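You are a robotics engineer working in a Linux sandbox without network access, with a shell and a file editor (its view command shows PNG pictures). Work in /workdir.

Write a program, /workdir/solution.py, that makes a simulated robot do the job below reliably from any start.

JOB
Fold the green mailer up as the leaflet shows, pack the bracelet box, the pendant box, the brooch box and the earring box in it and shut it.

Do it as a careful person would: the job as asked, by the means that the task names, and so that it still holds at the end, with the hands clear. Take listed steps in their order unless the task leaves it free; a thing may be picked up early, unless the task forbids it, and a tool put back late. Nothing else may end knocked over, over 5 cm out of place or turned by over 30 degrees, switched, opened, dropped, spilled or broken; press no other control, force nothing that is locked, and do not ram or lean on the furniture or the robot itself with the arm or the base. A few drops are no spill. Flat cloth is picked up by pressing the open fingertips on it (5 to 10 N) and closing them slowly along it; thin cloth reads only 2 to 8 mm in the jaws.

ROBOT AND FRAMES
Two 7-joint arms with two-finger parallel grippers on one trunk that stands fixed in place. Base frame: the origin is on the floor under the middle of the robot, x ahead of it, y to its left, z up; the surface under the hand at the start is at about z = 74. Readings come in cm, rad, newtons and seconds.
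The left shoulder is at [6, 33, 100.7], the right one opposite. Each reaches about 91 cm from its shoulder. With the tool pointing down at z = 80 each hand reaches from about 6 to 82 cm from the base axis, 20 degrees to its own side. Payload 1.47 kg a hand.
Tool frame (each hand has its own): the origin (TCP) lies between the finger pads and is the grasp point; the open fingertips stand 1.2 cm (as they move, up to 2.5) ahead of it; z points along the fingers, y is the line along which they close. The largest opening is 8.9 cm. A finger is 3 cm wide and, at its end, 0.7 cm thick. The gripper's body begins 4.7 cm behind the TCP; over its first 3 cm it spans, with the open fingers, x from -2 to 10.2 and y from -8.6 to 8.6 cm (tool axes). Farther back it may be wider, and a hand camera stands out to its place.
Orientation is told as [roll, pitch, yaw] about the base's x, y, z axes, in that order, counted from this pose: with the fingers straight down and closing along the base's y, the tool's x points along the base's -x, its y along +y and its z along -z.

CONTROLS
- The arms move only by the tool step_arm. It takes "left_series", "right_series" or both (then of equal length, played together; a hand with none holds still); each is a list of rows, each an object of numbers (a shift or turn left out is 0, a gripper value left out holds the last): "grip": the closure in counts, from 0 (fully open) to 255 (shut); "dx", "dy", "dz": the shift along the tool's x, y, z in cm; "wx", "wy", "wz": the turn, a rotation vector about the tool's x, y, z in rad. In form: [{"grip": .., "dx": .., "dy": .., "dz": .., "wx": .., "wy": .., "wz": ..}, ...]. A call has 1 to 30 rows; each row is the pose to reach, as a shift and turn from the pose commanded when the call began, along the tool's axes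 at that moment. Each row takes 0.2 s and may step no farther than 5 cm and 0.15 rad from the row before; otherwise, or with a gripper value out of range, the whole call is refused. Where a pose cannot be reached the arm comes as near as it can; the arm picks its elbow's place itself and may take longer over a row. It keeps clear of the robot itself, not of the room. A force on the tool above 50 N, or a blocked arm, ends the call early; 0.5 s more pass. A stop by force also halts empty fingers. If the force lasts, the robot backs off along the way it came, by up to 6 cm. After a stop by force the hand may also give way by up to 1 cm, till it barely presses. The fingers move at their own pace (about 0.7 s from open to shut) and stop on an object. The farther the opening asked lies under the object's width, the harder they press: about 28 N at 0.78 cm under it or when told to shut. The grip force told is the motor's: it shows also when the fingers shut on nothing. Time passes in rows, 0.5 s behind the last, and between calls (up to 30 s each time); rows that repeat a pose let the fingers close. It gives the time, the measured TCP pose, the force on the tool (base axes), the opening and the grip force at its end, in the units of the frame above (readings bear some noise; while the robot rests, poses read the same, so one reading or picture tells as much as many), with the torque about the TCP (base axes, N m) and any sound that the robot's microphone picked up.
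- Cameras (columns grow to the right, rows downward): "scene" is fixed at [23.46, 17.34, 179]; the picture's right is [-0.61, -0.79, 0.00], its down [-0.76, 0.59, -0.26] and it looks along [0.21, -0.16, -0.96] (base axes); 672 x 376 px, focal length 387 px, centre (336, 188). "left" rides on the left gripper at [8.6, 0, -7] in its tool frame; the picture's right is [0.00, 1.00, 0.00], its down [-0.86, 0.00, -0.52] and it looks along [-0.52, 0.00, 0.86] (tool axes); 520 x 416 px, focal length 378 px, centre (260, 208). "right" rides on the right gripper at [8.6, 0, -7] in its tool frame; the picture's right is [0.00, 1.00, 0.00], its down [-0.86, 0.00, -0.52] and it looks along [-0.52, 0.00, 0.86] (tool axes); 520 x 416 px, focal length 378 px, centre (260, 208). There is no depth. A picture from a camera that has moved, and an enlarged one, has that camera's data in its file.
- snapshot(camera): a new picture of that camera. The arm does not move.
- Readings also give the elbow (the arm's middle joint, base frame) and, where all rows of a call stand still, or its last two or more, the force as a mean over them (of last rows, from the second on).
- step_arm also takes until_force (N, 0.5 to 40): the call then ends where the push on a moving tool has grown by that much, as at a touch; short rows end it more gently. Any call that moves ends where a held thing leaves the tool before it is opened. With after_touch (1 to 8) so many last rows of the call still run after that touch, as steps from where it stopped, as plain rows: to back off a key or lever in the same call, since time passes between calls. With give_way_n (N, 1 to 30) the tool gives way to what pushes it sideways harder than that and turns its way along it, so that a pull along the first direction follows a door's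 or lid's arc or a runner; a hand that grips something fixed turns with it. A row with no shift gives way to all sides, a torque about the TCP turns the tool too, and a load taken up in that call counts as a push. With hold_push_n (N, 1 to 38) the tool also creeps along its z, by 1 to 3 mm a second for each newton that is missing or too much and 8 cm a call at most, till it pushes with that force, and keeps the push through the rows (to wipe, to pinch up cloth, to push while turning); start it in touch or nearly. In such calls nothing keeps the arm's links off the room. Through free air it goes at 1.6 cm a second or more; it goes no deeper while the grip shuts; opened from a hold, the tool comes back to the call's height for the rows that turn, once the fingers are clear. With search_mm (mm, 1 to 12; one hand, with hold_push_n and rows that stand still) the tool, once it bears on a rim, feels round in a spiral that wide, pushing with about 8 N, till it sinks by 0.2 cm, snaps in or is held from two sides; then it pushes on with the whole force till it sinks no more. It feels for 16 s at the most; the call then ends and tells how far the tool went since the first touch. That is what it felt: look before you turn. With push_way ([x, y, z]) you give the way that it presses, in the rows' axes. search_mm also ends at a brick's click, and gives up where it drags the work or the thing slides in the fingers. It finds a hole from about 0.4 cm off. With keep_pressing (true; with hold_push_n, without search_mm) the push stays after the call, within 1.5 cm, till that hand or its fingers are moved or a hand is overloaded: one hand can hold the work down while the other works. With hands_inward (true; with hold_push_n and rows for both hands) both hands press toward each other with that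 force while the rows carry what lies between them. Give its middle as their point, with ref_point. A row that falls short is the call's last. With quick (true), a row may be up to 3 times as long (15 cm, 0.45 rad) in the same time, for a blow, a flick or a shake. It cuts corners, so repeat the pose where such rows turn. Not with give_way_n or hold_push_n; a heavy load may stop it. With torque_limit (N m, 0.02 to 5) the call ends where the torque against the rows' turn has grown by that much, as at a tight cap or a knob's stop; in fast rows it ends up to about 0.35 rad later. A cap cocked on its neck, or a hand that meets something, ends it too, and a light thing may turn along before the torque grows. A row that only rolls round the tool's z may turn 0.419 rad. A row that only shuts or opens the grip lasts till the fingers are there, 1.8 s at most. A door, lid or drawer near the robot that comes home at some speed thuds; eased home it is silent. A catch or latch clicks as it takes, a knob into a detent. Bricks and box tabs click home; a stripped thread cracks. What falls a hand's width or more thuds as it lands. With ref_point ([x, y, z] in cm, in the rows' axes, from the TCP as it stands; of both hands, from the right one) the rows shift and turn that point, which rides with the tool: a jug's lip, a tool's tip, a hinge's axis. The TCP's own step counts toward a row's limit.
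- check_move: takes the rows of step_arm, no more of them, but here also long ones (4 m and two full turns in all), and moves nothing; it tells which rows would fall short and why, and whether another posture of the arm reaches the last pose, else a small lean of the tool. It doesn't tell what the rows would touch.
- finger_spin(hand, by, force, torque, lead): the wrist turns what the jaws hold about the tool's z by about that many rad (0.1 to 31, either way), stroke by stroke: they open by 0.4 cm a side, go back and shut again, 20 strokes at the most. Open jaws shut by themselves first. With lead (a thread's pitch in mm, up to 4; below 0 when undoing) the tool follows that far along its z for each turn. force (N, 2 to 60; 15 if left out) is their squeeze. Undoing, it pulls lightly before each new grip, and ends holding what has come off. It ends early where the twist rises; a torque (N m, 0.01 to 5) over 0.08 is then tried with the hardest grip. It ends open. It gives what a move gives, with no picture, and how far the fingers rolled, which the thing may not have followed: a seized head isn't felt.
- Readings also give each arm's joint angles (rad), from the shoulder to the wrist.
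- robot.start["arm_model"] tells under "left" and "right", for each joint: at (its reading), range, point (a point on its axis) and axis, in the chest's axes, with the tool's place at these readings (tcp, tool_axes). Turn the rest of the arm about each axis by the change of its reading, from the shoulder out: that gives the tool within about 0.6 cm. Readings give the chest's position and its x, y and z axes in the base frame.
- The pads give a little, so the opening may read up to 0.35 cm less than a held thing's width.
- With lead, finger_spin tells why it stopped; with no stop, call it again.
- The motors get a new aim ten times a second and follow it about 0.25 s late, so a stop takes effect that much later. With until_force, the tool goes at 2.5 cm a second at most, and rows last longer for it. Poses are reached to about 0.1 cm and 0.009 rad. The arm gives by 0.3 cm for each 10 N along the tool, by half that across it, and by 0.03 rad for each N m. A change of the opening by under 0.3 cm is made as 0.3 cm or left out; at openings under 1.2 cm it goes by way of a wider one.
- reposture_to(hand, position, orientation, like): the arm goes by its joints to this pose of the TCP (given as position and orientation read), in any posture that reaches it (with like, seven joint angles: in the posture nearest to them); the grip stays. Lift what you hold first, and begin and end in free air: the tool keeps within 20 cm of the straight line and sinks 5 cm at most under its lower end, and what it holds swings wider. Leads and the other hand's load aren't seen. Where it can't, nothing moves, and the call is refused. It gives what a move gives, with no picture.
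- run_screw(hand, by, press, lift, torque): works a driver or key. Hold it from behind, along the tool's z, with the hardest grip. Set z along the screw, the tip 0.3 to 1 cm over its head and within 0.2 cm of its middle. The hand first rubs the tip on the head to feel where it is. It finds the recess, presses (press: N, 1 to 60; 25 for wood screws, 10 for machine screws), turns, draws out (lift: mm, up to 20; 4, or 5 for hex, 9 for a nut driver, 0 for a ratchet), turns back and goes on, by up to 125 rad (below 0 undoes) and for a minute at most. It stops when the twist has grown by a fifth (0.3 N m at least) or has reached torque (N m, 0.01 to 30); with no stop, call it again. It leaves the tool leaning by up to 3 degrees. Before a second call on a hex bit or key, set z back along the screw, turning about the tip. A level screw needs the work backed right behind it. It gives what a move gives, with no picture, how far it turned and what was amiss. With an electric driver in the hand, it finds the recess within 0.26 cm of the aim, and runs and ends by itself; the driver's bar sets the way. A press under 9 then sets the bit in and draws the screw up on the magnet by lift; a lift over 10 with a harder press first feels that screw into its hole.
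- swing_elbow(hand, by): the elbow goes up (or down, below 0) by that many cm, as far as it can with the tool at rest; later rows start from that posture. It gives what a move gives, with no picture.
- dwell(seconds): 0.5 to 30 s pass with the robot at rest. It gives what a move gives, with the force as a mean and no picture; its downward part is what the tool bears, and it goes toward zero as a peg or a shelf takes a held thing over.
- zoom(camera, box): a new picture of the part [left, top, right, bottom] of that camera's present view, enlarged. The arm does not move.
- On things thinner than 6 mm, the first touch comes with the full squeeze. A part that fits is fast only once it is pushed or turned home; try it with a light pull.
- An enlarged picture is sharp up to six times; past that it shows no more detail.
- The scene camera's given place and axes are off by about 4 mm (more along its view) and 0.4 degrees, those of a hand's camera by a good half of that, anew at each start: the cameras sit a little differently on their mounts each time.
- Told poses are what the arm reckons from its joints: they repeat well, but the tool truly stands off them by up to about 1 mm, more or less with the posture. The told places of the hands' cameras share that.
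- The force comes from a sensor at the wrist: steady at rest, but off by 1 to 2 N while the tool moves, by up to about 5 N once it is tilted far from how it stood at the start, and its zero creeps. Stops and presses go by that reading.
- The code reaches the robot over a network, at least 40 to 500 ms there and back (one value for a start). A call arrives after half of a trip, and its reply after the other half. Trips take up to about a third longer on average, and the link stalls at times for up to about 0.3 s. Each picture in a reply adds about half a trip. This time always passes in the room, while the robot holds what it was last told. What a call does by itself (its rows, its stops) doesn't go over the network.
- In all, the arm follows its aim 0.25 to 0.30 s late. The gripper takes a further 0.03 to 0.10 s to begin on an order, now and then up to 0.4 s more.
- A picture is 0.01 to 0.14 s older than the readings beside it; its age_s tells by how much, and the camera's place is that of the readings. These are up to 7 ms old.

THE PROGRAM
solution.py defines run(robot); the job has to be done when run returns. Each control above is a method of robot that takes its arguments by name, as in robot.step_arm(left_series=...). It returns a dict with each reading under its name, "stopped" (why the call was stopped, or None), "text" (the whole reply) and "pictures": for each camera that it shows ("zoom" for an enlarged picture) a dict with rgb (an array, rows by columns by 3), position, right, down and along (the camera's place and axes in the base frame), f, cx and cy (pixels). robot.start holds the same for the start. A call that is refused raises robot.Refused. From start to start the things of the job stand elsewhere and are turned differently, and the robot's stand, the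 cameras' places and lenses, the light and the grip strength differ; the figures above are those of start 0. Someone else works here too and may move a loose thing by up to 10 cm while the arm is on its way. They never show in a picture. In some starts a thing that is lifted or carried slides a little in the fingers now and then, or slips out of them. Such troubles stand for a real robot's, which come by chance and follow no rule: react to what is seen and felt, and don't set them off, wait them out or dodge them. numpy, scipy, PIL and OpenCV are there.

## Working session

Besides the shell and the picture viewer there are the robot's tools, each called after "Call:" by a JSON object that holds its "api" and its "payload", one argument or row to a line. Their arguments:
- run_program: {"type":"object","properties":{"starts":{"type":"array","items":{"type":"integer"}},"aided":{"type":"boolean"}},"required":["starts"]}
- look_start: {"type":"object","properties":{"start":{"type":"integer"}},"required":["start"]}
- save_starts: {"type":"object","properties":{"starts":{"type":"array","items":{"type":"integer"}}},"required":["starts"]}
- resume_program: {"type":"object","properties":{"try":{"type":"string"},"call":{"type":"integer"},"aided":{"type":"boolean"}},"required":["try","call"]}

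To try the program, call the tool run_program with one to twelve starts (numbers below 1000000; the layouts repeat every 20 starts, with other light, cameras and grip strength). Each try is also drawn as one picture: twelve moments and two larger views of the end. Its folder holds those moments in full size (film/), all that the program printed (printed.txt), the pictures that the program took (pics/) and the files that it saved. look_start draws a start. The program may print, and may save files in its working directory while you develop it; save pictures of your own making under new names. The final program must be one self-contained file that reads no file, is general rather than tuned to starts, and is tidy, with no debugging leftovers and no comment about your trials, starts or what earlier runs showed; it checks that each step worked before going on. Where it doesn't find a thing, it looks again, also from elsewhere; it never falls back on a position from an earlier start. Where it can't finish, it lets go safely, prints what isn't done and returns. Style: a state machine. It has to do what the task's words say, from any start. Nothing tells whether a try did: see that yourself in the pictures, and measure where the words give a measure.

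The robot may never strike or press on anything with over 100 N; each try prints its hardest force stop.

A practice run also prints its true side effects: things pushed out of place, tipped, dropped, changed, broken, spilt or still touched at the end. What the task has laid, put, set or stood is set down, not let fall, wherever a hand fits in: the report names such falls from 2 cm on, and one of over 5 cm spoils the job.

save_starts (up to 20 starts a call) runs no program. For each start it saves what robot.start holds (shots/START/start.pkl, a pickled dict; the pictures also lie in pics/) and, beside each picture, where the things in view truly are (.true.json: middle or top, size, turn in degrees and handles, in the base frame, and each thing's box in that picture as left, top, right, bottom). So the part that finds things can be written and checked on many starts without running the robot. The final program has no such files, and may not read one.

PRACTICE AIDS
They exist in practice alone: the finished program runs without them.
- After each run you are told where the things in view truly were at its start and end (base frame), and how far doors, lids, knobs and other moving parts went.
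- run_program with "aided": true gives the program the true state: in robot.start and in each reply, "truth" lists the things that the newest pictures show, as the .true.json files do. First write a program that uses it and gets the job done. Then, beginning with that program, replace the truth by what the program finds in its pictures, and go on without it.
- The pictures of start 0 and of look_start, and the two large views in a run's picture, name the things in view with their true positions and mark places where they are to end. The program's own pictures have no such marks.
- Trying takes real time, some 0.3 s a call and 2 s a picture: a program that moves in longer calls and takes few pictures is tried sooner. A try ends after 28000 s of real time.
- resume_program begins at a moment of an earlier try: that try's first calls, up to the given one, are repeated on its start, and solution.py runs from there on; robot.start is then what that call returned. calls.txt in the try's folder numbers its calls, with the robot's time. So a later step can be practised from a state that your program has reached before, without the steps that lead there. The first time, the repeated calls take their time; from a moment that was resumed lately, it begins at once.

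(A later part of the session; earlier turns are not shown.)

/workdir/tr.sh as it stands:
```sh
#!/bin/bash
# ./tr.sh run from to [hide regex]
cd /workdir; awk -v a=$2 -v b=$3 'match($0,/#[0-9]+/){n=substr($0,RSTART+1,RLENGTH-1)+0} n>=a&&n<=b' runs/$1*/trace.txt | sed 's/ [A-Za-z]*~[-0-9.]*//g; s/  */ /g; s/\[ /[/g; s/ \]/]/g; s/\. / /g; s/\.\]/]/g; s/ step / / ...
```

```bash
cd /workdir && cat src/p2_rig.py src/dev.py && diff src_v3/p4_fold.py src/p4_fold.py
```

```text
# ----------------------------------------------------------------------------- moving the robot

class Trouble(Exception):
    """A step could not be done."""


Course = collections.namedtuple("Course", "mark start balls work")
CRUISE, GIVE = 27.0, 0.03
ROOM_WIDTH = {"left": 51.0, "right": 62.0}


class Rig:
    """The two arms: keeps track of what they were told and turns paths of poses into calls."""

    def __init__(self, robot):
        self.robot, self.reply = robot, robot.start
        chest = np.array(self.reply["chest position"])
        self.arms = {h: ArmModel(self.reply["arm_model"][h], chest, self.reply["chest axes"]) for h in HANDS}
        self.aims, self.planned, self.rest, self.moved_last = {}, {}, {}, None
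        self.rest_place = {h: vec(42, 29 * SIDE[h], TABLE + CRUISE + 2) for h in HANDS}
        for hand, arm in self.arms.items():
            self.sync(hand, grip_for(self.width(hand)))
            pose = Pose(self.rest_place[hand], rot_z(-90 * SIDE[hand]) @ TOOL_DOWN, OPEN)
            self.rest[hand] = arm.solve(pose, vec(0, -0.4, 0, 2.2, 0, 1.3, 1.6))

    def width(self, hand):
        return self.reply[hand + "_gripper_width"]

    def force(self, hand):
        return np.array(self.reply[hand + "_ft_force"])

    def joints(self, hand):
        return np.array(self.reply[hand + "_joint angles"])

    def pose(self, hand):
        axes = Rotation.from_euler("xyz", self.reply[hand + "_orientation"]).as_matrix() @ TOOL_DOWN
        return Pose(self.reply[hand + "_position"], axes, grip_for(self.width(hand)))

    def sync(self, hand, grip=None):
        """Takes the measured pose for the commanded one."""
        self.aims[hand] = self.pose(hand).with_grip(self.aims[hand].grip if grip is None else grip)

    def call(self, name, **arguments):
        self.reply = getattr(self.robot, name)(**arguments)
        return self.reply

    def picture(self, camera):
        return self.robot.snapshot(camera=camera)["pictures"][camera]

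    def heard(self, sound):
        return sound in self.reply["text"]

    def rows(self, paths, step, turn):
        """The paths cut into equally many poses, no farther apart than a step."""
        now, rows = {h: self.aims[h] for h in paths}, {h: [] for h in paths}
        for i in range(max(map(len, paths.values()))):
            goals = {h: path[min(i, len(path) - 1)] for h, path in paths.items()}
            gaps = np.array([now[h].gap(goal) for h, goal in goals.items()])
            count = max(1, math.ceil((gaps / (step, turn)).max() - 1e-6))
            for h, goal in goals.items():
                rows[h] += [now[h].towards(goal, (k + 1) / count) for k in range(count)]
            now = goals
        return rows

    def series(self, hand, poses):
        start, series = self.aims[hand], []
        for pose in poses:
            values = [*(pose.p - start.p) @ start.axes, *rotvec(start.axes.T @ pose.axes), pose.grip]
            series.append({k: round(float(v), 5) for k, v in zip(("dx", "dy", "dz", "wx", "wy", "wz", "grip"), values)})
        return series

    def move(self, paths, step=4.0, turn=0.13, **options):
        """Plays paths (lists of poses, by hand) together. True if it ended at a touch that was asked for."""
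        rows, self.moved_last = self.rows(paths, step, turn), next(iter(paths))
        while any(rows.values()):
            count = min(30, int(2.8 / turn), *map(len, rows.values()))
            self.call("step_arm", **{h + "_series": self.series(h, r[:count]) for h, r in rows.items()}, **options)
            stop, short = self.reply["stopped"], "out of reach" in self.reply["text"]
            if stop and "left the tool" in stop:
                count = min(count, int(re.search(r"row (\d+)", stop).group(1)))
            for hand, poses in rows.items():
                self.aims[hand] = poses[count - 1]
                free = np.linalg.norm(self.force(hand)) < 3.5
                if stop or short or free and self.aims[hand].gap(self.pose(hand))[0] > 0.25:
                    self.sync(hand)
                elif "hold_push_n" in options:
                    self.sync(hand)
                    self.aims[hand] = self.aims[hand].moved(-GIVE * self.force(hand))
            if short:
                raise Trouble("an arm fell short of its way")
            rows = {h: r[count:] for h, r in rows.items()}
            if stop and "left the tool" in stop:
                rows = self.rows(rows, step, turn)
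            elif stop and "until_force" in options and "limit" not in stop:
                return True
            elif stop:
                raise Trouble(stop.split(";")[0])
        return False

    def go(self, hand, *poses, **options):
        return self.move({hand: list(poses)}, **options)

    def shift(self, hand, by, **options):
        return self.go(hand, self.aims[hand].moved(by), **options)

    def grip(self, hand, grip):
        self.go(hand, self.aims[hand].with_grip(grip))

    def push(self, hand, force, way, poses=None, rows=8, **options):
        """Presses along a way with a steady force, standing still or following poses."""
        way = [float(v) for v in way @ self.aims[hand].axes]
        return self.move({hand: poses or [self.aims[hand]] * rows}, hold_push_n=force, push_way=way, **options)

    def reposture(self, hand, joints):
        tcp, tool, _, _ = self.arms[hand].forward(joints)
        angles = Rotation.from_matrix(tool @ TOOL_DOWN).as_euler("xyz")
        self.call("reposture_to", hand=hand, position=tcp.tolist(), orientation=angles.tolist(), like=joints.tolist())
        self.sync(hand)
        if self.reply["stopped"]:
            raise Trouble(self.reply["stopped"])

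    def above(self, pose):
        return Pose((*pose.p[:2], max(TABLE + CRUISE, pose.p[2])), pose.axes, pose.grip)

    def courses(self, hand, path):
        """The ways in which an arm can go from rest along a path, each with a mark (1 is good, under 0 is bad)."""
        arm, found, top = self.arms[hand], [], self.above(path[0])
        down, work = in_steps([top, path[0]], 7, 0.25), in_steps(path, 7, 0.25)
        for seed in arm.seeds(top, self.rest[hand]):
            first = arm.solve(top, seed)
            for joints in [] if first is None else arm.swivels(top, first):
                on = arm.follow(down + work[1:], joints)
                if on is None:
                    continue
                lead = np.linspace(self.rest[hand], joints, 7)
                balls = np.array([arm.balls(j) for j in (*lead, *on)])
                swerve = np.array([arm.forward(j)[0] for j in lead]) - np.linspace(self.rest_place[hand], top.p, 7)
                rooms = ((np.minimum(on - arm.low, arm.high - on).min() - 0.06) / 0.2,
                         (ROOM_WIDTH[hand] - balls[..., 1] * SIDE[hand] - BALL_RADII).min() / 3,
                         (np.linalg.norm(balls[:, 10:, None] - balls[:, None, :4], axis=3).min() - 12) / 4,
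                         (balls[:, 4:ARM_BALLS, 2].min() - TABLE - 6) / 4, (balls[..., 0].min() + 14) / 4,
                         (1.0 - np.abs(np.diff(on, axis=0)).max()) / 0.5,
                         (17 - np.linalg.norm(swerve, axis=1).max()) / 5, (swerve[:, 2].min() + 4) / 2,
                         (np.maximum(balls[:, 4:7, 0] - 4, balls[:, 4:7, 1] * SIDE[hand] - 4).min() - 14) / 4)
                found.append(Course(min(1.0, *rooms) - 0.03 * np.linalg.norm((joints - self.rest[hand])[:6]),
                                    joints, balls, len(work)))
        return found

    def plan(self, paths):
        """The best courses for one path, or for two of which the second is gone while the first is under way."""
        options = [self.courses(hand, path) for hand, path in paths.items()]
        for hand in set(HANDS) - set(paths):
            options.insert(0, [Course(1.0, None, self.arms[hand].balls(self.joints(hand))[None], 1)])
        best = -math.inf, None
        for courses in itertools.product(*options):
            mark = min(course.mark for course in courses) + 0.1 * sum(course.mark for course in courses)
            if mark > best[0]:
                first, second = courses
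                gaps = np.linalg.norm(first.balls[-first.work:, None, :, None] - second.balls[:, None], axis=4)
                gaps[..., ARM_BALLS:, ARM_BALLS:] = np.inf
                mark = min(mark, ((gaps - BALL_RADII[:, None] - BALL_RADII).min() + 1) / 4)
            if mark > best[0]:
                best = mark, courses[-len(paths):]
        return best

    def choose(self, options, paths_of):
        """Picks the option whose paths suit the arms best; come() then takes the postures planned for them."""
        best = -0.3, None, None
        for option in options:
            paths = paths_of(option)
            mark, courses = self.plan(paths)
            if mark > best[0]:
                best = mark, option, dict(zip(paths, courses))
            if mark > 0.8:
                break
        if best[2] is None:
            raise Trouble("the arms cannot reach the work")
        self.planned = best[2]
        return best[1]

    def come(self, hand, pose, gap=3.0):
        """From rest to a little over a pose."""
        if hand in self.planned:
            self.reposture(hand, self.planned.pop(hand).start)
        self.go(hand, self.above(pose), *[pose.moved(UP * (gap + h)) for h in (4.5, 2.5, 1, 0)])

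    def retire(self, hand):
        """Straight up, then to rest with open fingers."""
        self.sync(hand)
        top = self.above(self.aims[hand])
        self.go(hand, top, top.with_grip(OPEN))
        self.reposture(hand, self.rest[hand])

    def withdraw(self, hand):
        """Lets go of the mailer and backs away to rest, from wherever the hand is."""
        self.sync(hand)
        if self.aims[hand].grip == SHUT and self.width(hand) > 0.12:
            self.grip(hand, grip_for(self.width(hand) + 2))
        if self.aims[hand].p[2] < TABLE + CRUISE - 3:
            self.shift(hand, self.aims[hand].axes[:, 2] * -7, step=1.5)
        if np.abs(self.joints(hand) - self.rest[hand]).max() > 0.1 or self.width(hand) < 8.5:
            self.retire(hand)


np.set_printoptions(precision=2, suppress=True, linewidth=200)
import pickle, time, traceback, base64, zlib
LOG=open('log.txt','w'); TX=open('texts.txt','w'); TR=open('trace.txt','w')
def log(*a): print(*a,file=LOG,flush=True); print(*a,file=TR,flush=True)
def trace(*a): print(*a,file=TR,flush=True)
TRUTH={}; FRESH=set(); JOB=[]; NCALL=[0]; RESUME=None; STOP_AT=None; PICS=[]
def note(r):
    new={t['name']:t for t in r.get('truth',[]) or []}
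    TRUTH.update(new)
    if 'green mailer' not in new: return
    FRESH.clear(); FRESH.update(new)
    ax=rot_z(new['green mailer']['yaw']+90); c=np.array(new['green mailer']['centre'])
    flat=c[2]<74.35
    def put(k,v):
        if tname(k) not in new and flat: TRUTH[tname(k)]={'now':v}; FRESH.add(tname(k))
    def up(k,end):
        a=np.array(new[tname(k)]['axis'])@ax*k[1]*end; return math.degrees(math.atan2(a[2],end*a[0]))
    for s in (1,-1):
        for w,end in (('front',-1),('back',1)):
            if tname((w+' ear',s)) in new: put(w,up((w+' ear',s),end))
        if tname(('top',s)) in new:
            p=(np.array(new[tname(('top',s))]['pivot'])-c)@ax; put(('outer',s),math.degrees(math.atan2(p[2],s*p[1]-9.83)))
    for s in (1,-1):
        if tname(('wing',s)) in new and tname('back') in TRUTH: put('lid',wrap(up(('wing',s),1)-TRUTH[tname('back')]['now']))
NAMES={'front':'front wall','back':'back wall','lid':'lid','tuck':'tuck flap','front ear':'front ear','back ear':'back ear','outer':'outer wall','top':'wall top','inner':'inner wall','wing':'lid wing'}
def tname(k): return 'green mailer '+(NAMES[k] if isinstance(k,str) else HAND[k[1]]+' '+NAMES[k[0]])
def tfolds(): return {k:TRUTH[tname(k)]['now'] for k in PANELS if k!='base' and tname(k) in TRUTH}
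def short(k): return k[:2] if isinstance(k,str) else HAND[k[1]][0].upper()+''.join(w[0] for w in k[0].split())
def ang(least=1.5): return ' '.join('%s%s%.1f'%(short(k),'=' if tname(k) in FRESH else '~',v) for k,v in tfolds().items() if abs(v)>least)
def tmailer():
    t=TRUTH['green mailer']; return Mailer(t['centre'][0],t['centre'][1],wrap(t['yaw']+90)).folded(tfolds())

class Proxy:
    def __init__(s,r):
        s.r=r; s.Refused=r.Refused; s.start=r.start
        if not r.start.get('arm_model'): s.start=dict(r.start); s.start['arm_model']=RESUME['arms']
    def __getattr__(s,name):
        def f(**a):
            NCALL[0]+=1; old={n:t['centre'] for n,t in TRUTH.items() if n in (*BOX_SIZES,'green mailer')}
            r=getattr(s.r,name)(**a); note(r); print('#',NCALL[0],name,r['text'],file=TX,flush=True)
            if name=='snapshot':
                PICS.append(dict(n=NCALL[0],cam=a['camera'],pic={k:np.array(v) for k,v in dict(r['pictures'][a['camera']]).items()},reply={k:v for k,v in JOB[0].rig.reply.items() if k.startswith(('left_','right_'))})); del PICS[:-9]
                return r
            j=JOB[0]; j.rig.reply=r; m=j.folder.mailer or Mailer(0,0,0)
            for h in HANDS:
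                if h+'_series' in a or a.get('hand')==h:
                    p=j.rig.pose(h); t=TRUTH.get('green mailer')
                    trace('   #%d'%NCALL[0],name[:4],h[0],len(a.get(h+'_series',[])),m.local(p.point(pad_edge(p.grip,0))),'F',np.round(j.rig.force(h)@m.axes,1),'w%.2f'%j.rig.width(h),
                          *['%s=%g'%(k[:5],v) for k,v in a.items() if k in('hold_push_n','until_force')],*(['|',m.local(t['centre']),'%.0f'%wrap(t['yaw']+90-m.yaw),ang()] if t else []))
            for l in r['text'].split('\n'):
                if 'out of reach' in l: log('   SHORT #%d'%NCALL[0],l[40:160])
                if l.startswith('heard'): log('   #%d'%NCALL[0],l)
            if r.get('stopped') and not ('until_force' in a and 'limit' not in r['stopped']): (trace if 'left the tool' in r['stopped'] and not j.packer.holder else log)('   STOP #%d'%NCALL[0],r['stopped'][:90])
            for n,c in old.items():
                d=np.linalg.norm(np.array(TRUTH[n]['centre'])-c)
                if d>1.5: trace('   MOVED #%d'%NCALL[0],n,c,TRUTH[n]['centre'])
            return r
        return f
def thing_state(t): return t and (t.name,*t.origin,t.yaw,dict(t.folds))
def thing_from(s): return s and (Mailer(s[1],s[2],s[4]).folded(s[5]) if s[0]=='mailer' else Box(s[0],s[1:4],s[4]))
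def job_state(j,name):
    return dict(state=name,n=NCALL[0],arms=j.robot.start['arm_model'],mailer=thing_state(j.folder.mailer),boxes={n:thing_state(b) for n,b in j.packer.boxes.items()},
        cams={n:(c.error,c.wood) for n,c in j.sight.cameras.items()},free=np.packbits(j.sight.table.free),bare=np.packbits(j.sight.table.bare),turns={k:v for k,v in j.turns.items() if not isinstance(k,State)},done=set(j.done),overfold=dict(j.overfold),places=[thing_state(j.flat_place),thing_state(j.bench)])
def restore(j,s):
    NCALL[0]=s['n']; j.folder.mailer=thing_from(s['mailer']); j.packer.boxes={n:thing_from(b) for n,b in s['boxes'].items()}
    for n,c in j.sight.cameras.items(): c.error,c.wood=s['cams'][n]
    j.sight.table.free=np.unpackbits(s['free'])[:170*250].reshape(170,250)>0; j.sight.table.bare=np.unpackbits(s.get('bare',s['free']))[:170*250].reshape(170,250)>0; j.turns.update(s.get('turns',{})); j.done=s['done']; j.overfold=s['overfold']; j.flat_place,j.bench=map(thing_from,s['places'])
STATES={}
class Halt(Exception): pass
def wrap_state(name):
    f=getattr(Job,name)
    def g(j):
        STATES[NCALL[0]]=job_state(j,name); pickle.dump(STATES,open('states.pkl','wb'))
        if STOP_AT==name: raise Halt()
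        log('%s #%d t%.0f'%(name.upper(),NCALL[0],j.rig.reply['time_s']))
        try: return f(j)
        except Exception as e:
            log('  !!',repr(e)[:150],'#%d'%NCALL[0]); pickle.dump(PICS,open('pics_%d.pkl'%NCALL[0],'wb'))
            if not isinstance(e,Trouble): log(traceback.format_exc()[-700:])
            raise
    setattr(Job,name,g)
for _s in list(State)[:-1]: wrap_state(_s.name.lower())
def after(cls,name,show):
    f=getattr(cls,name)
    def g(*a,**k):
        r=f(*a,**k); show(r,*a); return r
    setattr(cls,name,g)
def show_mailer(m,sight,guess=None,groups=(),above=0):
    t=TRUTH.get('green mailer'); T=tfolds()
    log('   seen',np.round(vec(*m.origin[:2],m.yaw),1),'L%.2f'%likeness(m,list(sight.latest.values())),*(['err',np.round(vec(*(m.origin[:2]-t['centre'][:2]),wrap(m.yaw-t['yaw']-90)),1)] if t else []),
        *['%s %.0f%s'%(short(k),m.folds[k],'(%.0f)'%T[k] if tname(k) in FRESH else '') for k in dict.fromkeys(itertools.chain(*groups))])
    trace('   truth',ang())
    if KEEP: pickle.dump(PICS[-4 if above else -3:],open('look_%d.pkl'%NCALL[0],'wb'))
KEEP=False
after(Sight,'find_mailer',show_mailer); after(Sight,'survey',lambda r,s,n: (show_mailer(r[0],s),log('   stretch',s.table.free_stretch(14))))
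def show_box(b,s,name,views):
    t=TRUTH.get(name); trace('   box',name,len(views),b and np.round(vec(*b.origin[:2],b.yaw),1),*(['err',np.round(vec(*(b.origin[:2]-t['centre'][:2]),wrap(b.yaw-t['yaw'],90)),1)] if t and b else []))
after(Sight,'box_in',show_box)
after(Packer,'slide_in_hand',lambda r,*a: trace('   slide',r)); after(Sight,'in_tray',lambda r,s,n,m: log('   in',r))
def show_put(r,p,box,*a):
    t=TRUTH.get(box.name); m=JOB[0].folder.mailer
    log('   put',box.name,r,np.round(box.origin[:2]),*([m.local(t['centre']),'%.0f'%wrap(t['yaw']-m.yaw,90)] if t else []))
after(Packer,'pack_box',show_put); after(Packer,'shift_box',show_put)
_choose=Rig.choose
def choose(rig,options,paths_of):
    marks=[]; plan=rig.plan
    def p(paths): r=plan(paths); marks.append(round(r[0],1)); return r
    rig.plan=p
    try: r=_choose(rig,options,paths_of); return r
    finally:
        del rig.plan
        if marks: (log if max(marks)<0.1 else trace)('   marks',*marks)
Rig.choose=choose
def run(robot):
    note(robot.start); t0=time.time(); j=Job(Proxy(robot)); JOB.append(j)
    try:
        if RESUME: restore(j,RESUME); j.run(State[RESUME['state'].upper().replace('TUCK','LID_FLAPS')])
        else: j.run()
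    except Halt: pass
    log('END #%d t%.0f real %.0f cpu %.0f'%(NCALL[0],j.rig.reply['time_s'],time.time()-t0,time.process_time()),ang())
159a160,166
>     def rock_onto_base(self):
>         """Tips a mailer that has come to rest on its lid back onto its base."""
>         side = self.rig.choose((-1, 1), lambda s: {HAND[s]: [self.on_flap(s)]})
>         self.hold_down(HAND[side], self.on_flap(side), 10, 7)
>         self.mailer = self.mailer.folded({"base": 0.0})
>         self.let_up(HAND[side])
> 
279a287,298
>     def side_paths(self, side):
>         """The raising and the rolling path; both are shorter for a flap that was rolled and has sprung out again."""
>         folds = self.mailer.folds
>         if folds["top", side] + folds["inner", side] < 60:
>             return self.raising_path(side), self.rolling_path(side)
>         if folds["outer", side] < 25:
>             raise Trouble("the rolled flap lies too low to be taken up")
>         start = min(folds["outer", side] - 14, 60)
>         arc = [(start, 6.0), (start, 6.0)] + [(a, 5.0) for a in span(start, 88, 9)]
>         return ([self.at_flap(side, WALL_Y + r * cos(a), 0.15 + r * sin(a), 25, 8.9, -a / 11) for a, r in arc],
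>                 self.rolling_path(side)[11:])
> 
282a302,305
>     def on_ridge(self, side, y, z, width):
>         """Leaning so far that the gripper's body bears on the wall's ridge while the fingers hold its foot."""
>         return self.mailer.pose((2.5, side * y, z), tilted(-37), grip_for(width))
> 
295c318
<     def raise_flap(self, side):
---
>     def raise_flap(self, side, path):
298d320
<         path = self.raising_path(side)
309c331
<     def roll_side(self, side):
---
>     def roll_side(self, side, path):
312,313c334,339
<         rig.go(hand, *self.rolling_path(side), step=1.0)
<         rig.go(hand, *[self.on_side_wall(side, *row) for row in ((8.95, 0.8, 2.2), (9.3, 0.9, 1.5), (9.5, 1.05, 0), (9.5, 1.1, 0))], step=0.5)
---
>         rig.go(hand, *path, step=1.0)
>         rig.go(hand, self.on_side_wall(side, 8.95, 1.0, 2.2), self.on_ridge(side, 9.2, 2.4, 1.7), step=0.8, turn=0.09)
>         rig.push(hand, 14, -UP, rows=10)
>         clicked = rig.heard("click")
>         rig.push(hand, 14, -UP, [rig.aims[hand].moved(self.mailer.axes[:, 1] * side * 0.3).with_grip(SHUT)] * 5)
>         clicked |= rig.heard("click")
314a341,346
>         rig.push(hand, 30, -UP, rows=6)
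>         clicked |= rig.heard("click")
>         rig.go(hand, rig.aims[hand].with_grip(grip_for(1.6)))
>         clicked |= rig.heard("click")
>         rig.push(hand, 24, -UP, rows=6)
>         clicked |= rig.heard("click")
316,319c348
<         rig.go(hand, *[self.on_side_wall(side, 9.5, z, width) for z, width in ((7.6, 3), (7.6, 0), (7.1, 0))], step=1.5)
<         rig.push(hand, 18, -UP)
<         clicked = rig.heard("click")
<         rig.go(hand, self.on_side_wall(side, 9.5, 7.8, 0), step=1)
---
>         self.shift(hand, UP * 7)
328c357
<         self.raise_flap(side)
---
>         self.raise_flap(side, self.raising_path(side))
346,347c375,377
<         rig.choose([0], lambda _: {HAND[side]: self.raising_path(side)[::3] + self.rolling_path(side)[::4]})
<         self.raise_flap(side)
---
>         raising, rolling = self.side_paths(side)
>         rig.choose([0], lambda _: {HAND[side]: raising[::3] + rolling[::4]})
>         self.raise_flap(side, raising)
349c379
<         clicked = self.roll_side(side)
---
>         clicked = self.roll_side(side, rolling)
```

```bash
cd /workdir && cat src/p5_lid.py src/p6_pack.py; cat x_once.py; cat sub.py
```

```text
    # The lid stands upright on the back wall; its wings are pushed round like the ears.

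    def on_front_corner(self, side, z=3.2, width=0.0):
        return self.mailer.pose((-2.7 + (3.2 - z) * 0.27, side * 9.5, z), tilted(-15), grip_for(width))

    def clamp_tray(self, side):
        rig, hand = self.rig, HAND[side]
        self.come_first(hand, self.on_front_corner(side, 7, 3.2), 1)
        rig.go(hand, *[self.on_front_corner(side, z, width) for z, width in ((7, 3.2), (3.2, 3.2), (3.2, 2))], step=1.5)
        self.pinch(hand, "the side wall", 0.6, 1.4)
        rig.shift(hand, UP * -0.2)

    def free_tray(self, side):
        rig, hand = self.rig, HAND[side]
        rig.grip(hand, grip_for(3.0))
        rig.go(hand, self.on_front_corner(side, 8, 3.0), step=1.5)
        rig.retire(hand)

    def wing_path(self, side):
        outward = self.mailer.axes[:, 1] * side
        places = [(9.6, 12.6), (7.3, 12.6), (5.5, 12.6), (4.0, 12.2), (2.9, 11.4), (2.2, 10.3), (2.1, 9.0), (2.2, 7.8),
                  (2.5, 6.6), (3.0, 5.4), (3.8, 4.6), (4.6, 4.6)]
        path = [self.mailer.pose((x, side * y, 12.0), rot_z(side * np.interp(y, (6, 11), (20, 0))) @ tilted(0, 70 * side, 180), SHUT)
                for x, y in places]
        return [path[0].moved(outward * 3)] + path

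    def fold_wing(self, side):
        rig, hand, path = self.rig, HAND[side], self.wing_path(side)
        rig.choose([0], lambda _: {HAND[-side]: [self.on_front_corner(-side)], hand: path[::3]})
        self.clamp_tray(-side)
        rig.come(hand, path[0])
        rig.go(hand, *path, step=1.2)
        rig.go(hand, path[9], path[7], path[6].moved(self.mailer.axes[:, 1] * side * 7), step=2)
        rig.retire(hand)
        self.free_tray(-side)

    # The tuck flap is broken in between the fingers, then held doubled over while the lid swings down.

    def at_tuck(self, side, lid, tuck, along, lean, width, finger=0, outward=0, y=4.5, roll=1):
        """The hand's tip (0), rear pad (1) or front pad (-1) on the tuck flap, or on the lid where along is below 0."""
        corner = vec(WALL_X - LID * sin(lid), y * side, LID_HINGE + LID * cos(lid))
        angle, grip = lid + (tuck if along > 0 else 0), grip_for(width)
        place = corner + along * vec(-sin(angle), 0, cos(angle)) + abs(finger) * CARD / 2 * vec(cos(angle), 0, sin(angle))
        return self.mailer.pose(place, tilted(-lean, outward * side, 90 * side * roll), grip, pad_edge(grip, -finger * side * roll))

    def break_tuck(self, side):
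        rig, hand = self.rig, HAND[side]
        path = [self.at_tuck(side, -t / 8, t, 2.6, t * 7 / 8, 0, 0, 65, 5.2, -1) for t in span(0, 118, 7)]
        first = path[0].with_grip(grip_for(5))
        rig.choose([0], lambda _: {HAND[-side]: [self.on_front_corner(-side)], hand: path[::4]})
        self.clamp_tray(-side)
        rig.come(hand, first.moved(first.axes[:, 2] * -6), 1)
        rig.go(hand, first, first.with_grip(grip_for(2)), step=1.5)
        self.pinch(hand, "the tuck flap")
        rig.go(hand, *path[1:])
        rig.go(hand, *path[:8:-1])
        rig.grip(hand, grip_for(3))
        rig.shift(hand, rig.aims[hand].axes[:, 2] * -11)
        rig.retire(hand)
        self.free_tray(-side)

    def doubling_path(self, side):
        return [self.at_tuck(side, 0, tuck, along, -15, width, -1) for tuck, along, width in
                ((45, 4.3, 5.5), (55, 4.2, 5.5), (65, 4.1, 5.5), (75, 4.0, 5.5), (85, 3.9, 5.5), (97, 3.7, 5.2),
                 (110, 3.5, 4.5), (122, 3.5, 3.9), (132, 3.5, 3.0), (134, 3.5, 2.75))]

    def shutting_path(self, side):
        path = [self.at_tuck(side, a, 134, -2.9, a - 15, 2.75, 1) for a in span(0, 68, 5)]
        path += [self.at_tuck(side, 68, 0, -2.9, lean, w, 1) for lean, w in ((40, 3.0), (27, 3.7), (15, 4.7), (8, 6))]
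        return path + [self.on_lid(side, a) for a in span(72, 88, 4)]

    def on_lid(self, side, angle):
        return self.at_tuck(side, angle, 0, -2.9, 8, 6, 1)

    def swing_lid(self, side):
        """Brings the lid down with its flaps inside the tray."""
        rig, hand = self.rig, HAND[side]
        doubling, shutting = self.doubling_path(side), self.shutting_path(side)
        rig.choose([0], lambda _: {HAND[-side]: [self.on_front_corner(-side)], hand: doubling[::3]})
        self.clamp_tray(-side)
        rig.come(hand, doubling[0])
        rig.go(hand, *doubling, step=1.0)
        self.free_tray(-side)
        for k in range(0, len(shutting), 2):
            rig.go(hand, *shutting[k:k + 2], step=1.0)
            if np.linalg.norm(rig.force(hand)) > 22:
                rig.go(hand, *shutting[k::-1])
                raise Trouble("the lid jams")

    def come_onto_lid(self, side):
        """Takes a lid that stands ajar the rest of its way down."""
        path = [self.on_lid(side, a) for a in span(min(self.mailer.folds["lid"], 84) - 4, 88, 4)]
        self.rig.choose([0], lambda _: {HAND[side]: path[::3]})
        self.come_first(HAND[side], path[0], 2)
        self.rig.go(HAND[side], *path, step=0.8)

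    def press_lid(self, side):
        """Presses the lid home; the finger's height tells whether it is."""
        hand = HAND[side]
        self.rig.push(hand, 10, -UP)
        height = self.local(hand, pad_edge(self.rig.pose(hand).grip, -side))[2]
        self.let_up(hand)
        if height > LID_HINGE + 0.35:
            raise Trouble("the lid does not go all the way down")


# ----------------------------------------------------------------------------- moving the boxes

# Where each box goes in the tray, in the order of packing: the hand only fits near the tray's middle, and its fingers
# can close from front to back only above the floor. Place of the box's underside; turn of the hand in the tray;
# turns of the hand on the box (0: closing across its width); lean of the hand toward its camera.
Slot = collections.namedtuple("Slot", "place turns grips lean")
SLOTS = {
    "pendant box": Slot((2.8, 0, CARD), (tilted(),), (90, -90), 22),
    "earring box": Slot((-2.25, 3.4, CARD), (tilted(),), (0, 90, 180, -90), 0),
    "brooch box": Slot((-2.25, -3.15, CARD), (tilted(),), (90, -90), 0),
    "bracelet box": Slot((-1.0, 0, CARD + Box.height), (tilted(-10, 0, 90), tilted(-10, 0, -90)), (0, 180), 0),
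}
Grasp = collections.namedtuple("Grasp", "hand turn lean")
CARRY = 8.5
CROWDING = (-1, 0.3), (0.3, 1.0), (1.0, 3.0)


class Packer:
    """The moves that take the boxes about. They are carried low, and set down by touch."""

    def __init__(self, rig, sight):
        self.rig, self.sight, self.boxes, self.holder = rig, sight, {}, None

    @staticmethod
    def width(box, grasp):
        return box.size[0 if grasp.turn % 180 else 1]

    def on_box(self, box, grasp):
        """The hand as it holds a box."""
        depth = 0.6 if grasp.lean == 0 else 0.3 + 1.6 * abs(sin(grasp.lean))
        pose = box.pose((0, 0, depth), rot_z(grasp.turn) @ tilted(-grasp.lean), grip_for(self.width(box, grasp)))
        return pose.with_grip(grip_for(self.width(box, grasp) + 2.4))

    def approach(self, box, grasp):
        """From a pose within easy reach, by way of one that shows the box, down to it."""
        pose = self.on_box(box, grasp)
        hover = pose.moved(pose.axes[:, 2] * -8).with_grip(OPEN)
        reach = (hover.p - self.rig.arms[grasp.hand].points[1]) * (1, 1, 0)
        length = np.linalg.norm(reach)
        return [hover.moved(UP * 5 + reach * (np.clip(length, 34, 56) / length - 1)), hover, pose]

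    def crowding(self, box, path, mailer):
        """How much the hand along a path comes near anything but the bare table; 0 is not at all."""
        table, card = self.sight.table, mailer.points()
        others = table.under([other for other in self.boxes.values() if other and other.name != box.name], 0.4)
        fields = (others, 2.2, 3), (table.room(table.free) <= 0.5, 4.0, 3), (table.tall(), 22, 60)
        worst = 0.0
        for pose in in_steps(path, 4, 0.4):
            points = hand_points(pose)
            worst = max(worst, sum(table.at(cells, points[points[:, 2] < TABLE + height]).sum() / many for cells, height, many in fields)
                        + 8 * max(0.0, 0.6 - hand_gap(pose, card[card[:, 2] > TABLE + 1])))
        return worst

    def choose(self, box, options, path_of, mailer, checked, crowded):
        """The option whose way an arm can go and is crowded within some bounds; only its first poses are checked for that."""
        options = [o for o in options if crowded[0] < self.crowding(box, path_of(o)[1:checked], mailer) <= crowded[1]]
        with contextlib.suppress(Trouble):
            return self.rig.choose(options, lambda o: {o[0].hand: path_of(o)})
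        return None

    def pick(self, box, grasp):
        """Takes a box after a look at it from close by; gives it as it lay."""
        rig, hand = self.rig, grasp.hand
        high, hover, _ = self.approach(box, grasp)
        self.boxes[box.name] = None
        rig.come(hand, high, 0)
        rig.go(hand, hover, step=2.5)
        seen = self.sight.box_in(box.name, self.sight.views(hand))
        if seen is None:
            raise Trouble(f"the {box.name} is no longer where it was")
        seen = seen.placed(*seen.origin[:2], box.yaw + wrap(seen.yaw - box.yaw, 90 if box.size[0] == box.size[1] else 180))
        if np.linalg.norm(seen.origin - box.origin) > 2 or abs(seen.yaw - box.yaw) > 12:
            self.boxes[box.name] = seen
            raise Trouble(f"the {box.name} has moved")
        pose = self.on_box(seen, grasp)
        rig.go(hand, pose.moved(pose.axes[:, 2] * -2.5), step=1.5)
        if rig.go(hand, pose, step=0.5, until_force=7):
            raise Trouble(f"a finger has met something beside the {box.name}")
        rig.grip(hand, SHUT)
        self.holder = hand
        self.check_hold(box, grasp)
        return seen

    def check_hold(self, box, grasp):
        if abs(self.rig.width(grasp.hand) - self.width(box, grasp) + 0.1) > 0.6:
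            raise Trouble(f"the {box.name} is not properly in the fingers")

    def set_down(self, hand, pose):
        """Lowers the held box to a pose and lets go; it may touch a little sooner if it has slid in the fingers."""
        rig = self.rig
        touched = rig.go(hand, pose.moved(UP * -0.35), step=0.5, until_force=6)
        if touched and rig.pose(hand).p[2] > pose.p[2] + 1.3:
            raise Trouble("the box meets something on its way down")
        self.release()

    def release(self):
        hand, self.holder = self.holder, None
        self.rig.grip(hand, grip_for(self.rig.width(hand) + 0.9))

    def shifting_path(self, box, grasp, spot):
        start, end = (self.on_box(b, grasp).with_grip(SHUT) for b in (box, box.placed(*spot, box.yaw)))
        return [start.moved(UP * 5), end.moved(UP * 5), end.moved(UP * 1.8), end]

    def shift_box(self, box, spots, mailer):
        """Puts a box on the first of some spots on the table that a hand can take it to."""
        rig = self.rig

        def path_of(option):
            return self.approach(box, option[0]) + self.shifting_path(box, *option)
        turns = [turn for turn in (0, 180, 90, -90) if self.width(box, Grasp(None, turn, 0)) < 7]
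        hands = sorted(HANDS, key=lambda hand: -SIDE[hand] * box.origin[1])[:1 if abs(box.origin[1]) > 15 else 2]
        for crowded, leans, spot in itertools.product(CROWDING, ((0,), (25, -25)), spots):
            options = [(Grasp(*grasp), spot) for grasp in itertools.product(hands, turns, leans)]
            option = self.choose(box, options, path_of, mailer, None, crowded)
            if option:
                break
        else:
            raise Trouble(f"no hand can shift the {box.name}")
        grasp, hand = option[0], option[0].hand
        path = self.shifting_path(self.pick(box, grasp), *option)
        rig.go(hand, *path[:3], step=2.0)
        self.check_hold(box, grasp)
        self.set_down(hand, path[3])
        rig.shift(hand, UP * 6, step=2.0)
        rig.retire(hand)

    def packing_path(self, box, grasp, turn, mailer):
        """Up from the table, to the tray's side, round to the slot's turn, over the slot and down into it."""
        start, slot = self.on_box(box, grasp).with_grip(SHUT), SLOTS[box.name]
        in_tray = mailer.axes @ turn @ rot_z(-grasp.turn) @ box.axes.T
        end = Pose(mailer.world(slot.place) + in_tray @ (start.p - box.origin), in_tray @ start.axes, SHUT)
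        end = end.moved(UP * box.size[1] / 2 * math.sqrt(max(0.0, 1 - in_tray[2, 2] ** 2)))
        lifted, over = start.moved(UP * CARRY), Pose((*end.p[:2], start.p[2] + CARRY), end.axes, SHUT)
        beside = vec(*mailer.world((-2, 24 * SIDE[grasp.hand], 0))[:2], lifted.p[2])
        return [lifted, Pose(beside, lifted.axes, SHUT), Pose(beside, end.axes, SHUT), over, end]

    def slide_in_hand(self, box, grasp):
        """How far the held box, which lay as given, has slid in the fingers."""
        was, now = self.on_box(box, grasp), self.rig.pose(grasp.hand)
        turn = now.axes @ was.axes.T
        heading = turn @ box.axes[:, 0]
        due = Box(box.name, now.p + turn @ (box.origin - was.p), math.degrees(math.atan2(heading[1], heading[0])))
        views = self.sight.views(grasp.hand)
        seen = fit(due, views, shrinks=(8, 4))
        across = unit(now.axes[:, 0] * (1, 1, 0))
        slide = (seen.origin - due.origin) @ across
        trace('   inhand', slide, likeness(seen, views))
        if likeness(seen, views) < 0.5 or abs(slide) > 1.6:
            raise Trouble(f"the {box.name} hangs askew in the fingers")
        return across * slide * (abs(slide) > 0.3)

    def pack_box(self, box, mailer, crowded):
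        """Takes a box from the table to its slot; False if no hand can do that from where it lies."""
        rig, slot = self.rig, SLOTS[box.name]

        def path_of(option):
            return self.approach(box, option[0]) + self.packing_path(box, *option, mailer)
        hand = HAND[1 if box.origin[1] > mailer.origin[1] else -1]
        options = [(Grasp(hand, grip, slot.lean), turn) for grip in slot.grips for turn in slot.turns]
        option = self.choose(box, options, path_of, mailer, -2, (-1, crowded))
        if option is None:
            return False
        grasp = option[0]
        box = self.pick(box, grasp)
        lifted, arrived, turned, over, end = self.packing_path(box, *option, mailer)
        rig.go(hand, lifted, arrived, turned, step=2.5)
        self.check_hold(box, grasp)
        slide = self.slide_in_hand(box, grasp)
        self.sight.confirm(mailer, hand)
        rig.go(hand, over.moved(-slide), step=2.5)
        self.check_hold(box, grasp)
        self.set_down(hand, end.moved(-slide))
        rig.shift(hand, UP * 7, step=1.5)
        rig.retire(hand)
        return True

    def put_back(self, mailer):
        """Sets a box that is still in the fingers down on the table."""
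        rig, hand = self.rig, self.holder
        rig.sync(hand)
        if rig.width(hand) > 1.2:
            pose = rig.aims[hand]
            x, y, _ = mailer.local(pose.p)
            if abs(y) < 20 and abs(x) < 12:
                lifted = Pose((*pose.p[:2], TABLE + CARRY + 3), pose.axes, SHUT)
                rig.go(hand, lifted, lifted.moved(mailer.axes[:, 1] * (24 * SIDE[hand] - y)), step=2.0)
            rig.shift(hand, UP * min(0.0, TABLE + 2.3 - rig.aims[hand].p[2]), step=0.5, until_force=6)
        self.release()
TURNS_ALLOWED[State.LEFT_WALL]=2; TURNS_ALLOWED[State.RIGHT_WALL]=2
def sub(f,*pairs):
    import glob
    f=glob.glob('/workdir/src/%s*.py'%f)[0]; s=open(f).read()
    for a,b in pairs:
        assert a in s,a
        s=s.replace(a,b)
    open(f,'w').write(s)
def between(f,a,b,new):
    import glob
    f=glob.glob('/workdir/src/%s*.py'%f)[0]; s=open(f).read(); i=s.index(a); k=s.index(b,i+1) if b else len(s)
    open(f,'w').write(s[:i]+new+s[k:])
```

```bash
cd /workdir && ls runs | tail -8 && ./tr.sh 066_start4 240 263 '[LR][fb]e|lid|tu|[LR]w' | cut -c1-220; echo; ./tr.sh 066_start6 215 275 '[LR][fb]e|lid|tu|[LR]w' | cut -c1-220 | head -60
```

```text
064_start13
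065_start13
066_start0
066_start4
066_start6
066_start9
067_start4
068_start4
 #240 r 8 [0.31 -9.39 1.7] F [-1 -0.1 3.9] w0.31 | [0.29 0.25 0.1] -1 fr=78.2 ba=77.6 Ro=30.1
 #241 r 1 [0.31 -9.39 1.7] F [-1.1 -0 3.6] w0.31 | [0.29 0.25 0.2] -1 fr=78.2 ba=77.6 Ro=30.2
 #242 r 8 [0.28 -21.19 1.71] F [-0.7 1.6 3.2] w0.31 | [0.22 -11.55 0.1] -1 fr=78.3 ba=77.7 Ro=30.2
 MOVED #242 green mailer [44.3, 0.1, 74.2] [44.2, -11.7, 74.1]
 marks 0.1
 #243 repo l 0 [0.02 17.28 25.93] F [-0.4 1 0] w8.85 | [0.2 0.2 0.2] -1 fr=78.4 ba=77.7 Ro=30.2
 #244 l 9 [0.02 19.34 3.3] F [-0.9 0.5 0.3] w8.85 | [0.1 0.2 0.1] -1 fr=78.5 ba=77.9 Ro=30.2
 #245 l 4 [0.05 19.24 2.32] F [-0.5 0.6 0.1] w8.85 | [0.1 0.1 1.9] -1 Ro=30.2
 #245 r 4 [0.19 -9.51 3.48] F [-0.7 -0.1 -0.7] w0.31 | [0.1 0.1 1.9] -1 Ro=30.2
 MOVED #245 green mailer [44.1, -11.8, 74.1] [44.1, -11.9, 75.9]
 #246 l 3 [-0.03 17.36 2.3] F [-0.3 2.6 -0.2] w8.89 | [0.1 -0.1 1.8] 0 Ro=30.2
 #247 r 4 [0.19 -9.51 1.71] F [-2.1 -1.6 2.9] w0.31 | [0.1 -0.1 0.2] 0 fr=78.5 ba=77.9 Lo=4.9 Lt=2.6 Li=2.2 Ro=30.2
 MOVED #247 green mailer [44.1, -12.1, 75.8] [44.1, -12.1, 74.2]
 #248 l 20 [-0.54 5.98 9.2] F [-0.8 2.3 -0.1] w8.89 | [0.1 -0.1 0.2] 0 fr=78.5 ba=77.9 Lo=86.7 Lt=3.1 Li=2.1 Ro=30.2
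 #249 r 20 [0.21 -9.48 0.45] F [-5.3 -3.7 17.8] w0.31 hold_=20 | [0.1 -0.1 0.1] 0 fr=92.3 ba=91.1 Lo=86.9 Lt=3.0 Li=2.1 Ro=28.5
 #250 l 21 [-0.22 7.85 5.47] F [0.4 0.4 1.7] w4.25 | [0.1 -0.2 0.1] 0 fr=91.1 ba=91.1 Lo=87.6 Lt=79.9 Li=22.2 Ro=26.9
 STOP #250 stopped in row 21 (left hand): the held thing left the tool; the commanded pose is now the
 #251 l 7 [-0.27 8.37 1.1] F [-0.7 -2.3 4.1] w2.73 | [0.1 -0.2 0.1] 0 fr=91.1 ba=91.1 Lo=89.0 Lt=97.7 Li=62.7 Ro=26.9
 #252 l 4 [-0.29 9.38 1.1] F [0 -1.9 1.8] w0.94 | [0.2 -0.1 0.1] 0 fr=91.1 ba=91.1 Lo=90.0 Lt=69.6 Li=110.4 Ro=26.9
 #253 l 1 [-0.29 9.39 1.1] F [-0.8 -2.3 1.1] w0.94 | [0.2 -0.1 0.1] 0 fr=91.7 ba=91.1 Lo=90.0 Lt=69.7 Li=110.4 Ro=26.9
 #254 l 1 [-0.36 9.36 1.12] F [-0.8 -0.3 -0.9] w2.77 | [0.1 -0.1 0.1] 0 fr=91.7 ba=91.1 Lo=89.4 Lt=69.3 Li=100.3 Ro=26.9
 #255 l 7 [-0.28 9.5 7.06] F [-0.4 0.9 -0.4] w0.00 | [0.2 -0.1 0.1] 0 fr=91.7 ba=91.1 Lo=49.8 Lt=51.9 Li=60.8 Ro=26.9
 #256 l 8 [-0.3 9.46 6.31] F [-4 8.8 19.7] w0.00 hold_=21 | [0.2 -0.1 0.1] 0 fr=91.7 ba=91.1 Lo=48.2 Lt=55.6 Li=65.5 Ro=26.9
 #257 l 3 [-0.44 9.84 7.42] F [-0.7 0.2 -0.1] w0.00 | [0.2 -0.1 0.1] 0 fr=91.7 ba=91.1 Lo=48.1 Lt=51.4 Li=60.2 Ro=26.9
 #258 l 6 [-0.67 9.75 25.84] F [-0.3 0.5 -0.3] w8.89 | [0.2 -0.1 0.1] 0 fr=91.7 ba=91.3 Ro=26.9
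 #259 repo l 0 [-2.04 41 27.76] F [-0.6 0.4 -0.3] w8.89 | [0.2 -0.1 0.1] 0 fr=91.7 ba=91.3 Ro=26.9
 #260 r 1 [0.37 -9.27 0.12] F [-0.3 0.2 11.3] w3.31 | [0.1 -0.2 0.1] 0 fr=85.5 ba=88.7 Ro=21.6
 #261 r 4 [0.17 -9.5 7.61] F [-0.9 0.3 -0.1] w3.08 | [0 -0.2 0.1] 0 fr=83.3 ba=85.6 Ro=29.8
 #262 r 6 [-0 -9.48 25.78] F [-0.8 0.2 -0.1] w8.89 | [0 -0.2 0.1] 0 fr=83.1 ba=85.6 Ro=29.8
 #263 repo r 0 [-2.05 -17.03 27.76] F [-1 0.1 0] w8.89 | [0 -0.2 0.1] 0 fr=83.3 ba=85.6 Ro=29.8
LEFT_WALL #263 t559
 seen [44 -12.2 -0.2] L0.94 err [0 -0 -0.2] ba 86(86) fr 84(83) Lo 49 Lt 56 Li 69 Ro 25(30)
 truth fr=83.3 ba=85.6 Ro=29.8
 marks 1.2

 #215 l 1 [0.23 9.55 1.51] F [-0.1 -0.7 -0.2] w3.28 | [0.04 0.07 0.1] 1 fr=79.0 ba=79.4
 #216 l 4 [0.15 9.56 9.55] F [-0.1 -0.7 -0.3] w3.28 | [0.04 0.07 0.1] 1 fr=79.0 ba=79.4
 #217 l 5 [0.02 9.61 25.81] F [0.4 -0.6 -0.2] w8.88 | [0.04 0.07 0.1] 1 fr=79.0 ba=79.4
 #218 repo l 0 [-1.77 29.03 27.79] F [0.1 -0.8 -0.4] w8.88 | [0.04 0.07 0.1] 1 fr=79.0 ba=79.6 Ro=40.5
LOOSEN #218 t449
 seen [44.1 0.2 0.5] L0.95 err [0 0.1 -0.5] ba 80(80) fr 80(79) Ro 40(40) Rt 3(1) Ri 2(1)
 truth fr=79.0 ba=79.6 Ro=40.5
LEFT_WALL #221 t449
 seen [44.1 0.2 0.5] L0.95 err [0 0.1 -0.5] ba 80(80) fr 80(79) Lo -1(1) Lt -0(0) Li 3(-0) Ro 40(40)
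 truth fr=79.0 ba=79.6 Ro=40.5
 marks 1.2
 #222 repo r 0 [-0.45 -9.97 25.82] F [0.1 -0.1 -0.1] w8.84 | [-0.01 -0.06 0.1] 1 fr=79.0 ba=79.4 Ro=40.5
 #223 r 7 [0.02 -9.6 8.43] F [0.2 -0 -0.2] w3.23 | [-0.01 -0.06 0.1] 1 fr=79.0 ba=79.4 Ro=40.5
 #226 r 8 [0.29 -9.41 1.64] F [0.6 0.2 1.7] w0.32 | [0.19 0.14 0.1] -0 fr=78.5 ba=78.7 Ro=30.6
 #227 r 1 [0.28 -9.42 1.65] F [1.1 0.5 2.1] w0.32 | [0.19 0.14 0.1] -0 fr=78.5 ba=78.7 Ro=30.6
 #228 r 9 [-0.06 -21.51 1.6] F [0 1.9 3.3] w0.32 | [-0.11 -11.86 0.1] -1 fr=79.0 ba=79.2 Ro=30.9
 MOVED #228 green mailer [44.3, 0.3, 74.1] [44.1, -11.7, 74.1]
 marks 0.1
 #229 repo l 0 [0.03 17.29 25.89] F [-0.3 -1 -0.2] w8.88 | [0.1 0.2 0.1] -1 fr=79.0 ba=79.2 Ro=30.9
 #230 l 9 [0.03 19.18 3.35] F [-0.1 -0.7 -0.1] w8.88 | [0.1 0.1 0.1] -1 fr=79.0 ba=79.0 Ro=30.9
 #231 l 4 [0.12 19.15 2.43] F [-0.2 -0.9 -0.3] w8.88 | [0.1 0 2] -1 Ro=30.9
 #231 r 4 [0.24 -9.48 3.46] F [0.1 0 -0.8] w0.32 | [0.1 0 2] -1 Ro=30.9
 MOVED #231 green mailer [44.1, -11.9, 74.1] [44.1, -12.0, 76.0]
 #232 l 3 [0.08 17.25 2.32] F [-0.2 1.5 -0.2] w8.88 | [0.1 -0.3 1.9] -1 Ro=30.9
 #233 r 4 [0.28 -9.49 1.57] F [0.8 -2.3 0.7] w0.32 | [0.2 -0.2 0.2] -1 fr=79.0 ba=79.0 Lo=5.1 Lt=3.0 Li=2.5 Ro=30.9
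 MOVED #233 green mailer [44.1, -12.3, 75.9] [44.2, -12.2, 74.2]
 #234 l 20 [-0.53 5.93 9.32] F [0.2 0.2 0] w8.88 | [-0.1 -0.1 0.2] 1 fr=79.0 ba=79.6 Lo=87.3 Lt=4.1 Li=3.0 Ro=30.9
 #235 r 20 [0.33 -9.44 0.48] F [-4.6 -2.7 18] w0.32 hold_=20 | [-0.1 -0.1 0.1] 1 fr=91.1 ba=91.1 Lo=87.5 Lt=3.6 Li=2.8 Ro=28.2
 #236 l 21 [-0.21 7.65 5.51] F [-0.2 0.2 2.4] w4.24 | [0 -0.2 0.1] 1 fr=91.1 ba=91.1 Lo=90.4 Lt=85.5 Li=11.2 Ro=28.1
 #237 l 7 [-0.27 8.23 2.3] F [0.8 0.2 3] w3.15 | [0 -0.2 0.1] 1 fr=91.1 ba=91.1 Lo=90.4 Lt=99.3 Li=50.5 Ro=28.1
 STOP #237 stopped in row 5 (left hand): the held thing left the tool; the commanded pose is now the 
 #238 l 2 [-0.22 8.38 1.4] F [0.8 -1.7 8.8] w2.75 | [0 -0.2 0.1] 1 fr=91.1 ba=91.1 Lo=90.4 Lt=99.0 Li=59.3 Ro=28.1
 #239 l 4 [-0.24 9.39 1.39] F [-0.8 0.9 8.5] w0.97 | [0 -0.1 0.1] 1 fr=91.1 ba=91.1 Lo=90.0 Lt=70.7 Li=109.4 Ro=28.1
 #240 l 1 [-0.24 9.39 1.39] F [0 0.2 8.1] w0.97 | [0 -0.1 0.1] 1 fr=91.1 ba=91.1 Lo=90.0 Lt=70.9 Li=109.2 Ro=28.1
 #241 l 1 [-0.23 9.38 1.36] F [0 -0.7 0.1] w2.73 | [0 -0.1 0.1] 1 fr=91.1 ba=91.1 Lo=89.8 Lt=73.6 Li=105.4 Ro=28.1
 #242 l 7 [-0.43 9.55 6.78] F [-0.1 -0.9 -0.2] w0.00 | [0 -0.1 0.1] 1 fr=91.1 ba=91.1 Lo=89.7 Lt=74.5 Li=104.5 Ro=28.1
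 #243 l 8 [-0.3 9.47 6.33] F [-3.4 6.3 21] w0.00 hold_=21 | [0 -0.1 0.1] 1 fr=91.1 ba=91.1 Lo=90.5 Lt=85.1 Li=94.1 Ro=27.9
 #243 heard: click, click
 #244 l 3 [-0.52 9.84 7.32] F [0.4 -0.8 -0.2] w0.00 | [0 -0.1 0.1] 1 fr=91.1 ba=91.1 Lo=89.6 Lt=85.2 Li=94.1 Ro=27.9
 #245 l 6 [-0.6 9.88 25.8] F [-0.1 -1.3 0.2] w8.84 | [0 -0.1 0.1] 1 fr=91.3 ba=91.2 Ro=27.9
 #246 repo l 0 [-1.97 41.04 27.81] F [0.5 -1.3 0.3] w8.84 | [0 -0.1 0.1] 1 fr=91.3 ba=91.2 Li=94.1 Ro=27.8
 #247 r 1 [0.53 -9.26 0.2] F [-0.4 0.2 9.9] w3.19 | [0 -0.2 0.1] 1 fr=91.2 ba=91.1 Li=94.1 Ro=22.1
 #248 r 4 [0.31 -9.37 7.72] F [-0.1 0.1 -0.3] w3.09 | [-0.1 -0.2 0.1] 1 fr=91.2 ba=91.1 Ro=29.8
 #249 r 6 [0.18 -9.44 25.78] F [-0.1 -0.1 0] w8.84 | [-0.1 -0.2 0.1] 1 fr=91.1 ba=91.1 Ro=29.8
 #250 repo r 0 [-2 -17.03 27.77] F [0.3 0.1 0.2] w8.84 | [-0.1 -0.2 0.1] 1 fr=91.2 ba=91.1 Ro=29.8
LEFT_WALL #250 t526
 seen [43.9 -12.3 0.5] L0.93 err [-0 -0.1 -0.5] ba 92(91) fr 92(91) Lo 89 Lt 86 Li 90 Ro 29(30)
 truth fr=91.2 ba=91.1 Ro=29.8
RIGHT_WALL #253 t526
 seen [43.9 -12.3 0.4] L0.94 err [-0 -0.1 -0.6] ba 92(91) fr 92(91) Ro 29(30) Rt 15(1) Ri -11(1) Lo 89
 truth fr=91.2 ba=91.1 Ro=29.8
 marks 1.2
 #254 repo l 0 [-0.44 9.98 25.8] F [-0.1 -0.7 -0.4] w8.84 | [0.04 0.1 0.1] 1 fr=91.1 ba=91.1 Lo=89.6 Lt=85.2 Li=94.1
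 #255 l 7 [-0.32 9.48 8.57] F [-0.2 -0.7 0.1] w3.63 | [0.04 0.1 0.1] 1 fr=91.2 ba=91.1 Lo=89.6 Lt=85.2 Li=94.1
 #258 l 5 [-0.25 9.6 2.61] F [0.5 -0.8 -0.1] w1.76 | [0.04 0.1 0.1] 1 fr=91.2 ba=91.1 Lo=89.6 Lt=85.2 Li=94.1
 #259 l 1 [-0.25 9.59 2.63] F [0.5 -0.9 -0.1] w0.97 | [0.04 0.1 0.2] 1 fr=91.2 ba=91.1 Lo=89.7 Lt=85.5 Li=94.9
 #260 l 9 [-0.04 21.92 2.63] F [-0.1 -1 0.2] w0.97 | [0.23 12.4 0.2] -0 fr=91.1 ba=91.0 Lo=89.6 Lt=85.5 Li=94.9
 MOVED #260 green mailer [43.9, -12.2, 74.2] [44.0, 0.1, 74.2]
 marks 0.1
 #261 repo r 0 [0.04 -17.24 25.92] F [0.5 -0.2 0.3] w8.84 | [0 0.1 0.2] 1 fr=91.1 ba=91.0 Lo=89.6 Lt=85.5 Li=94.9
```

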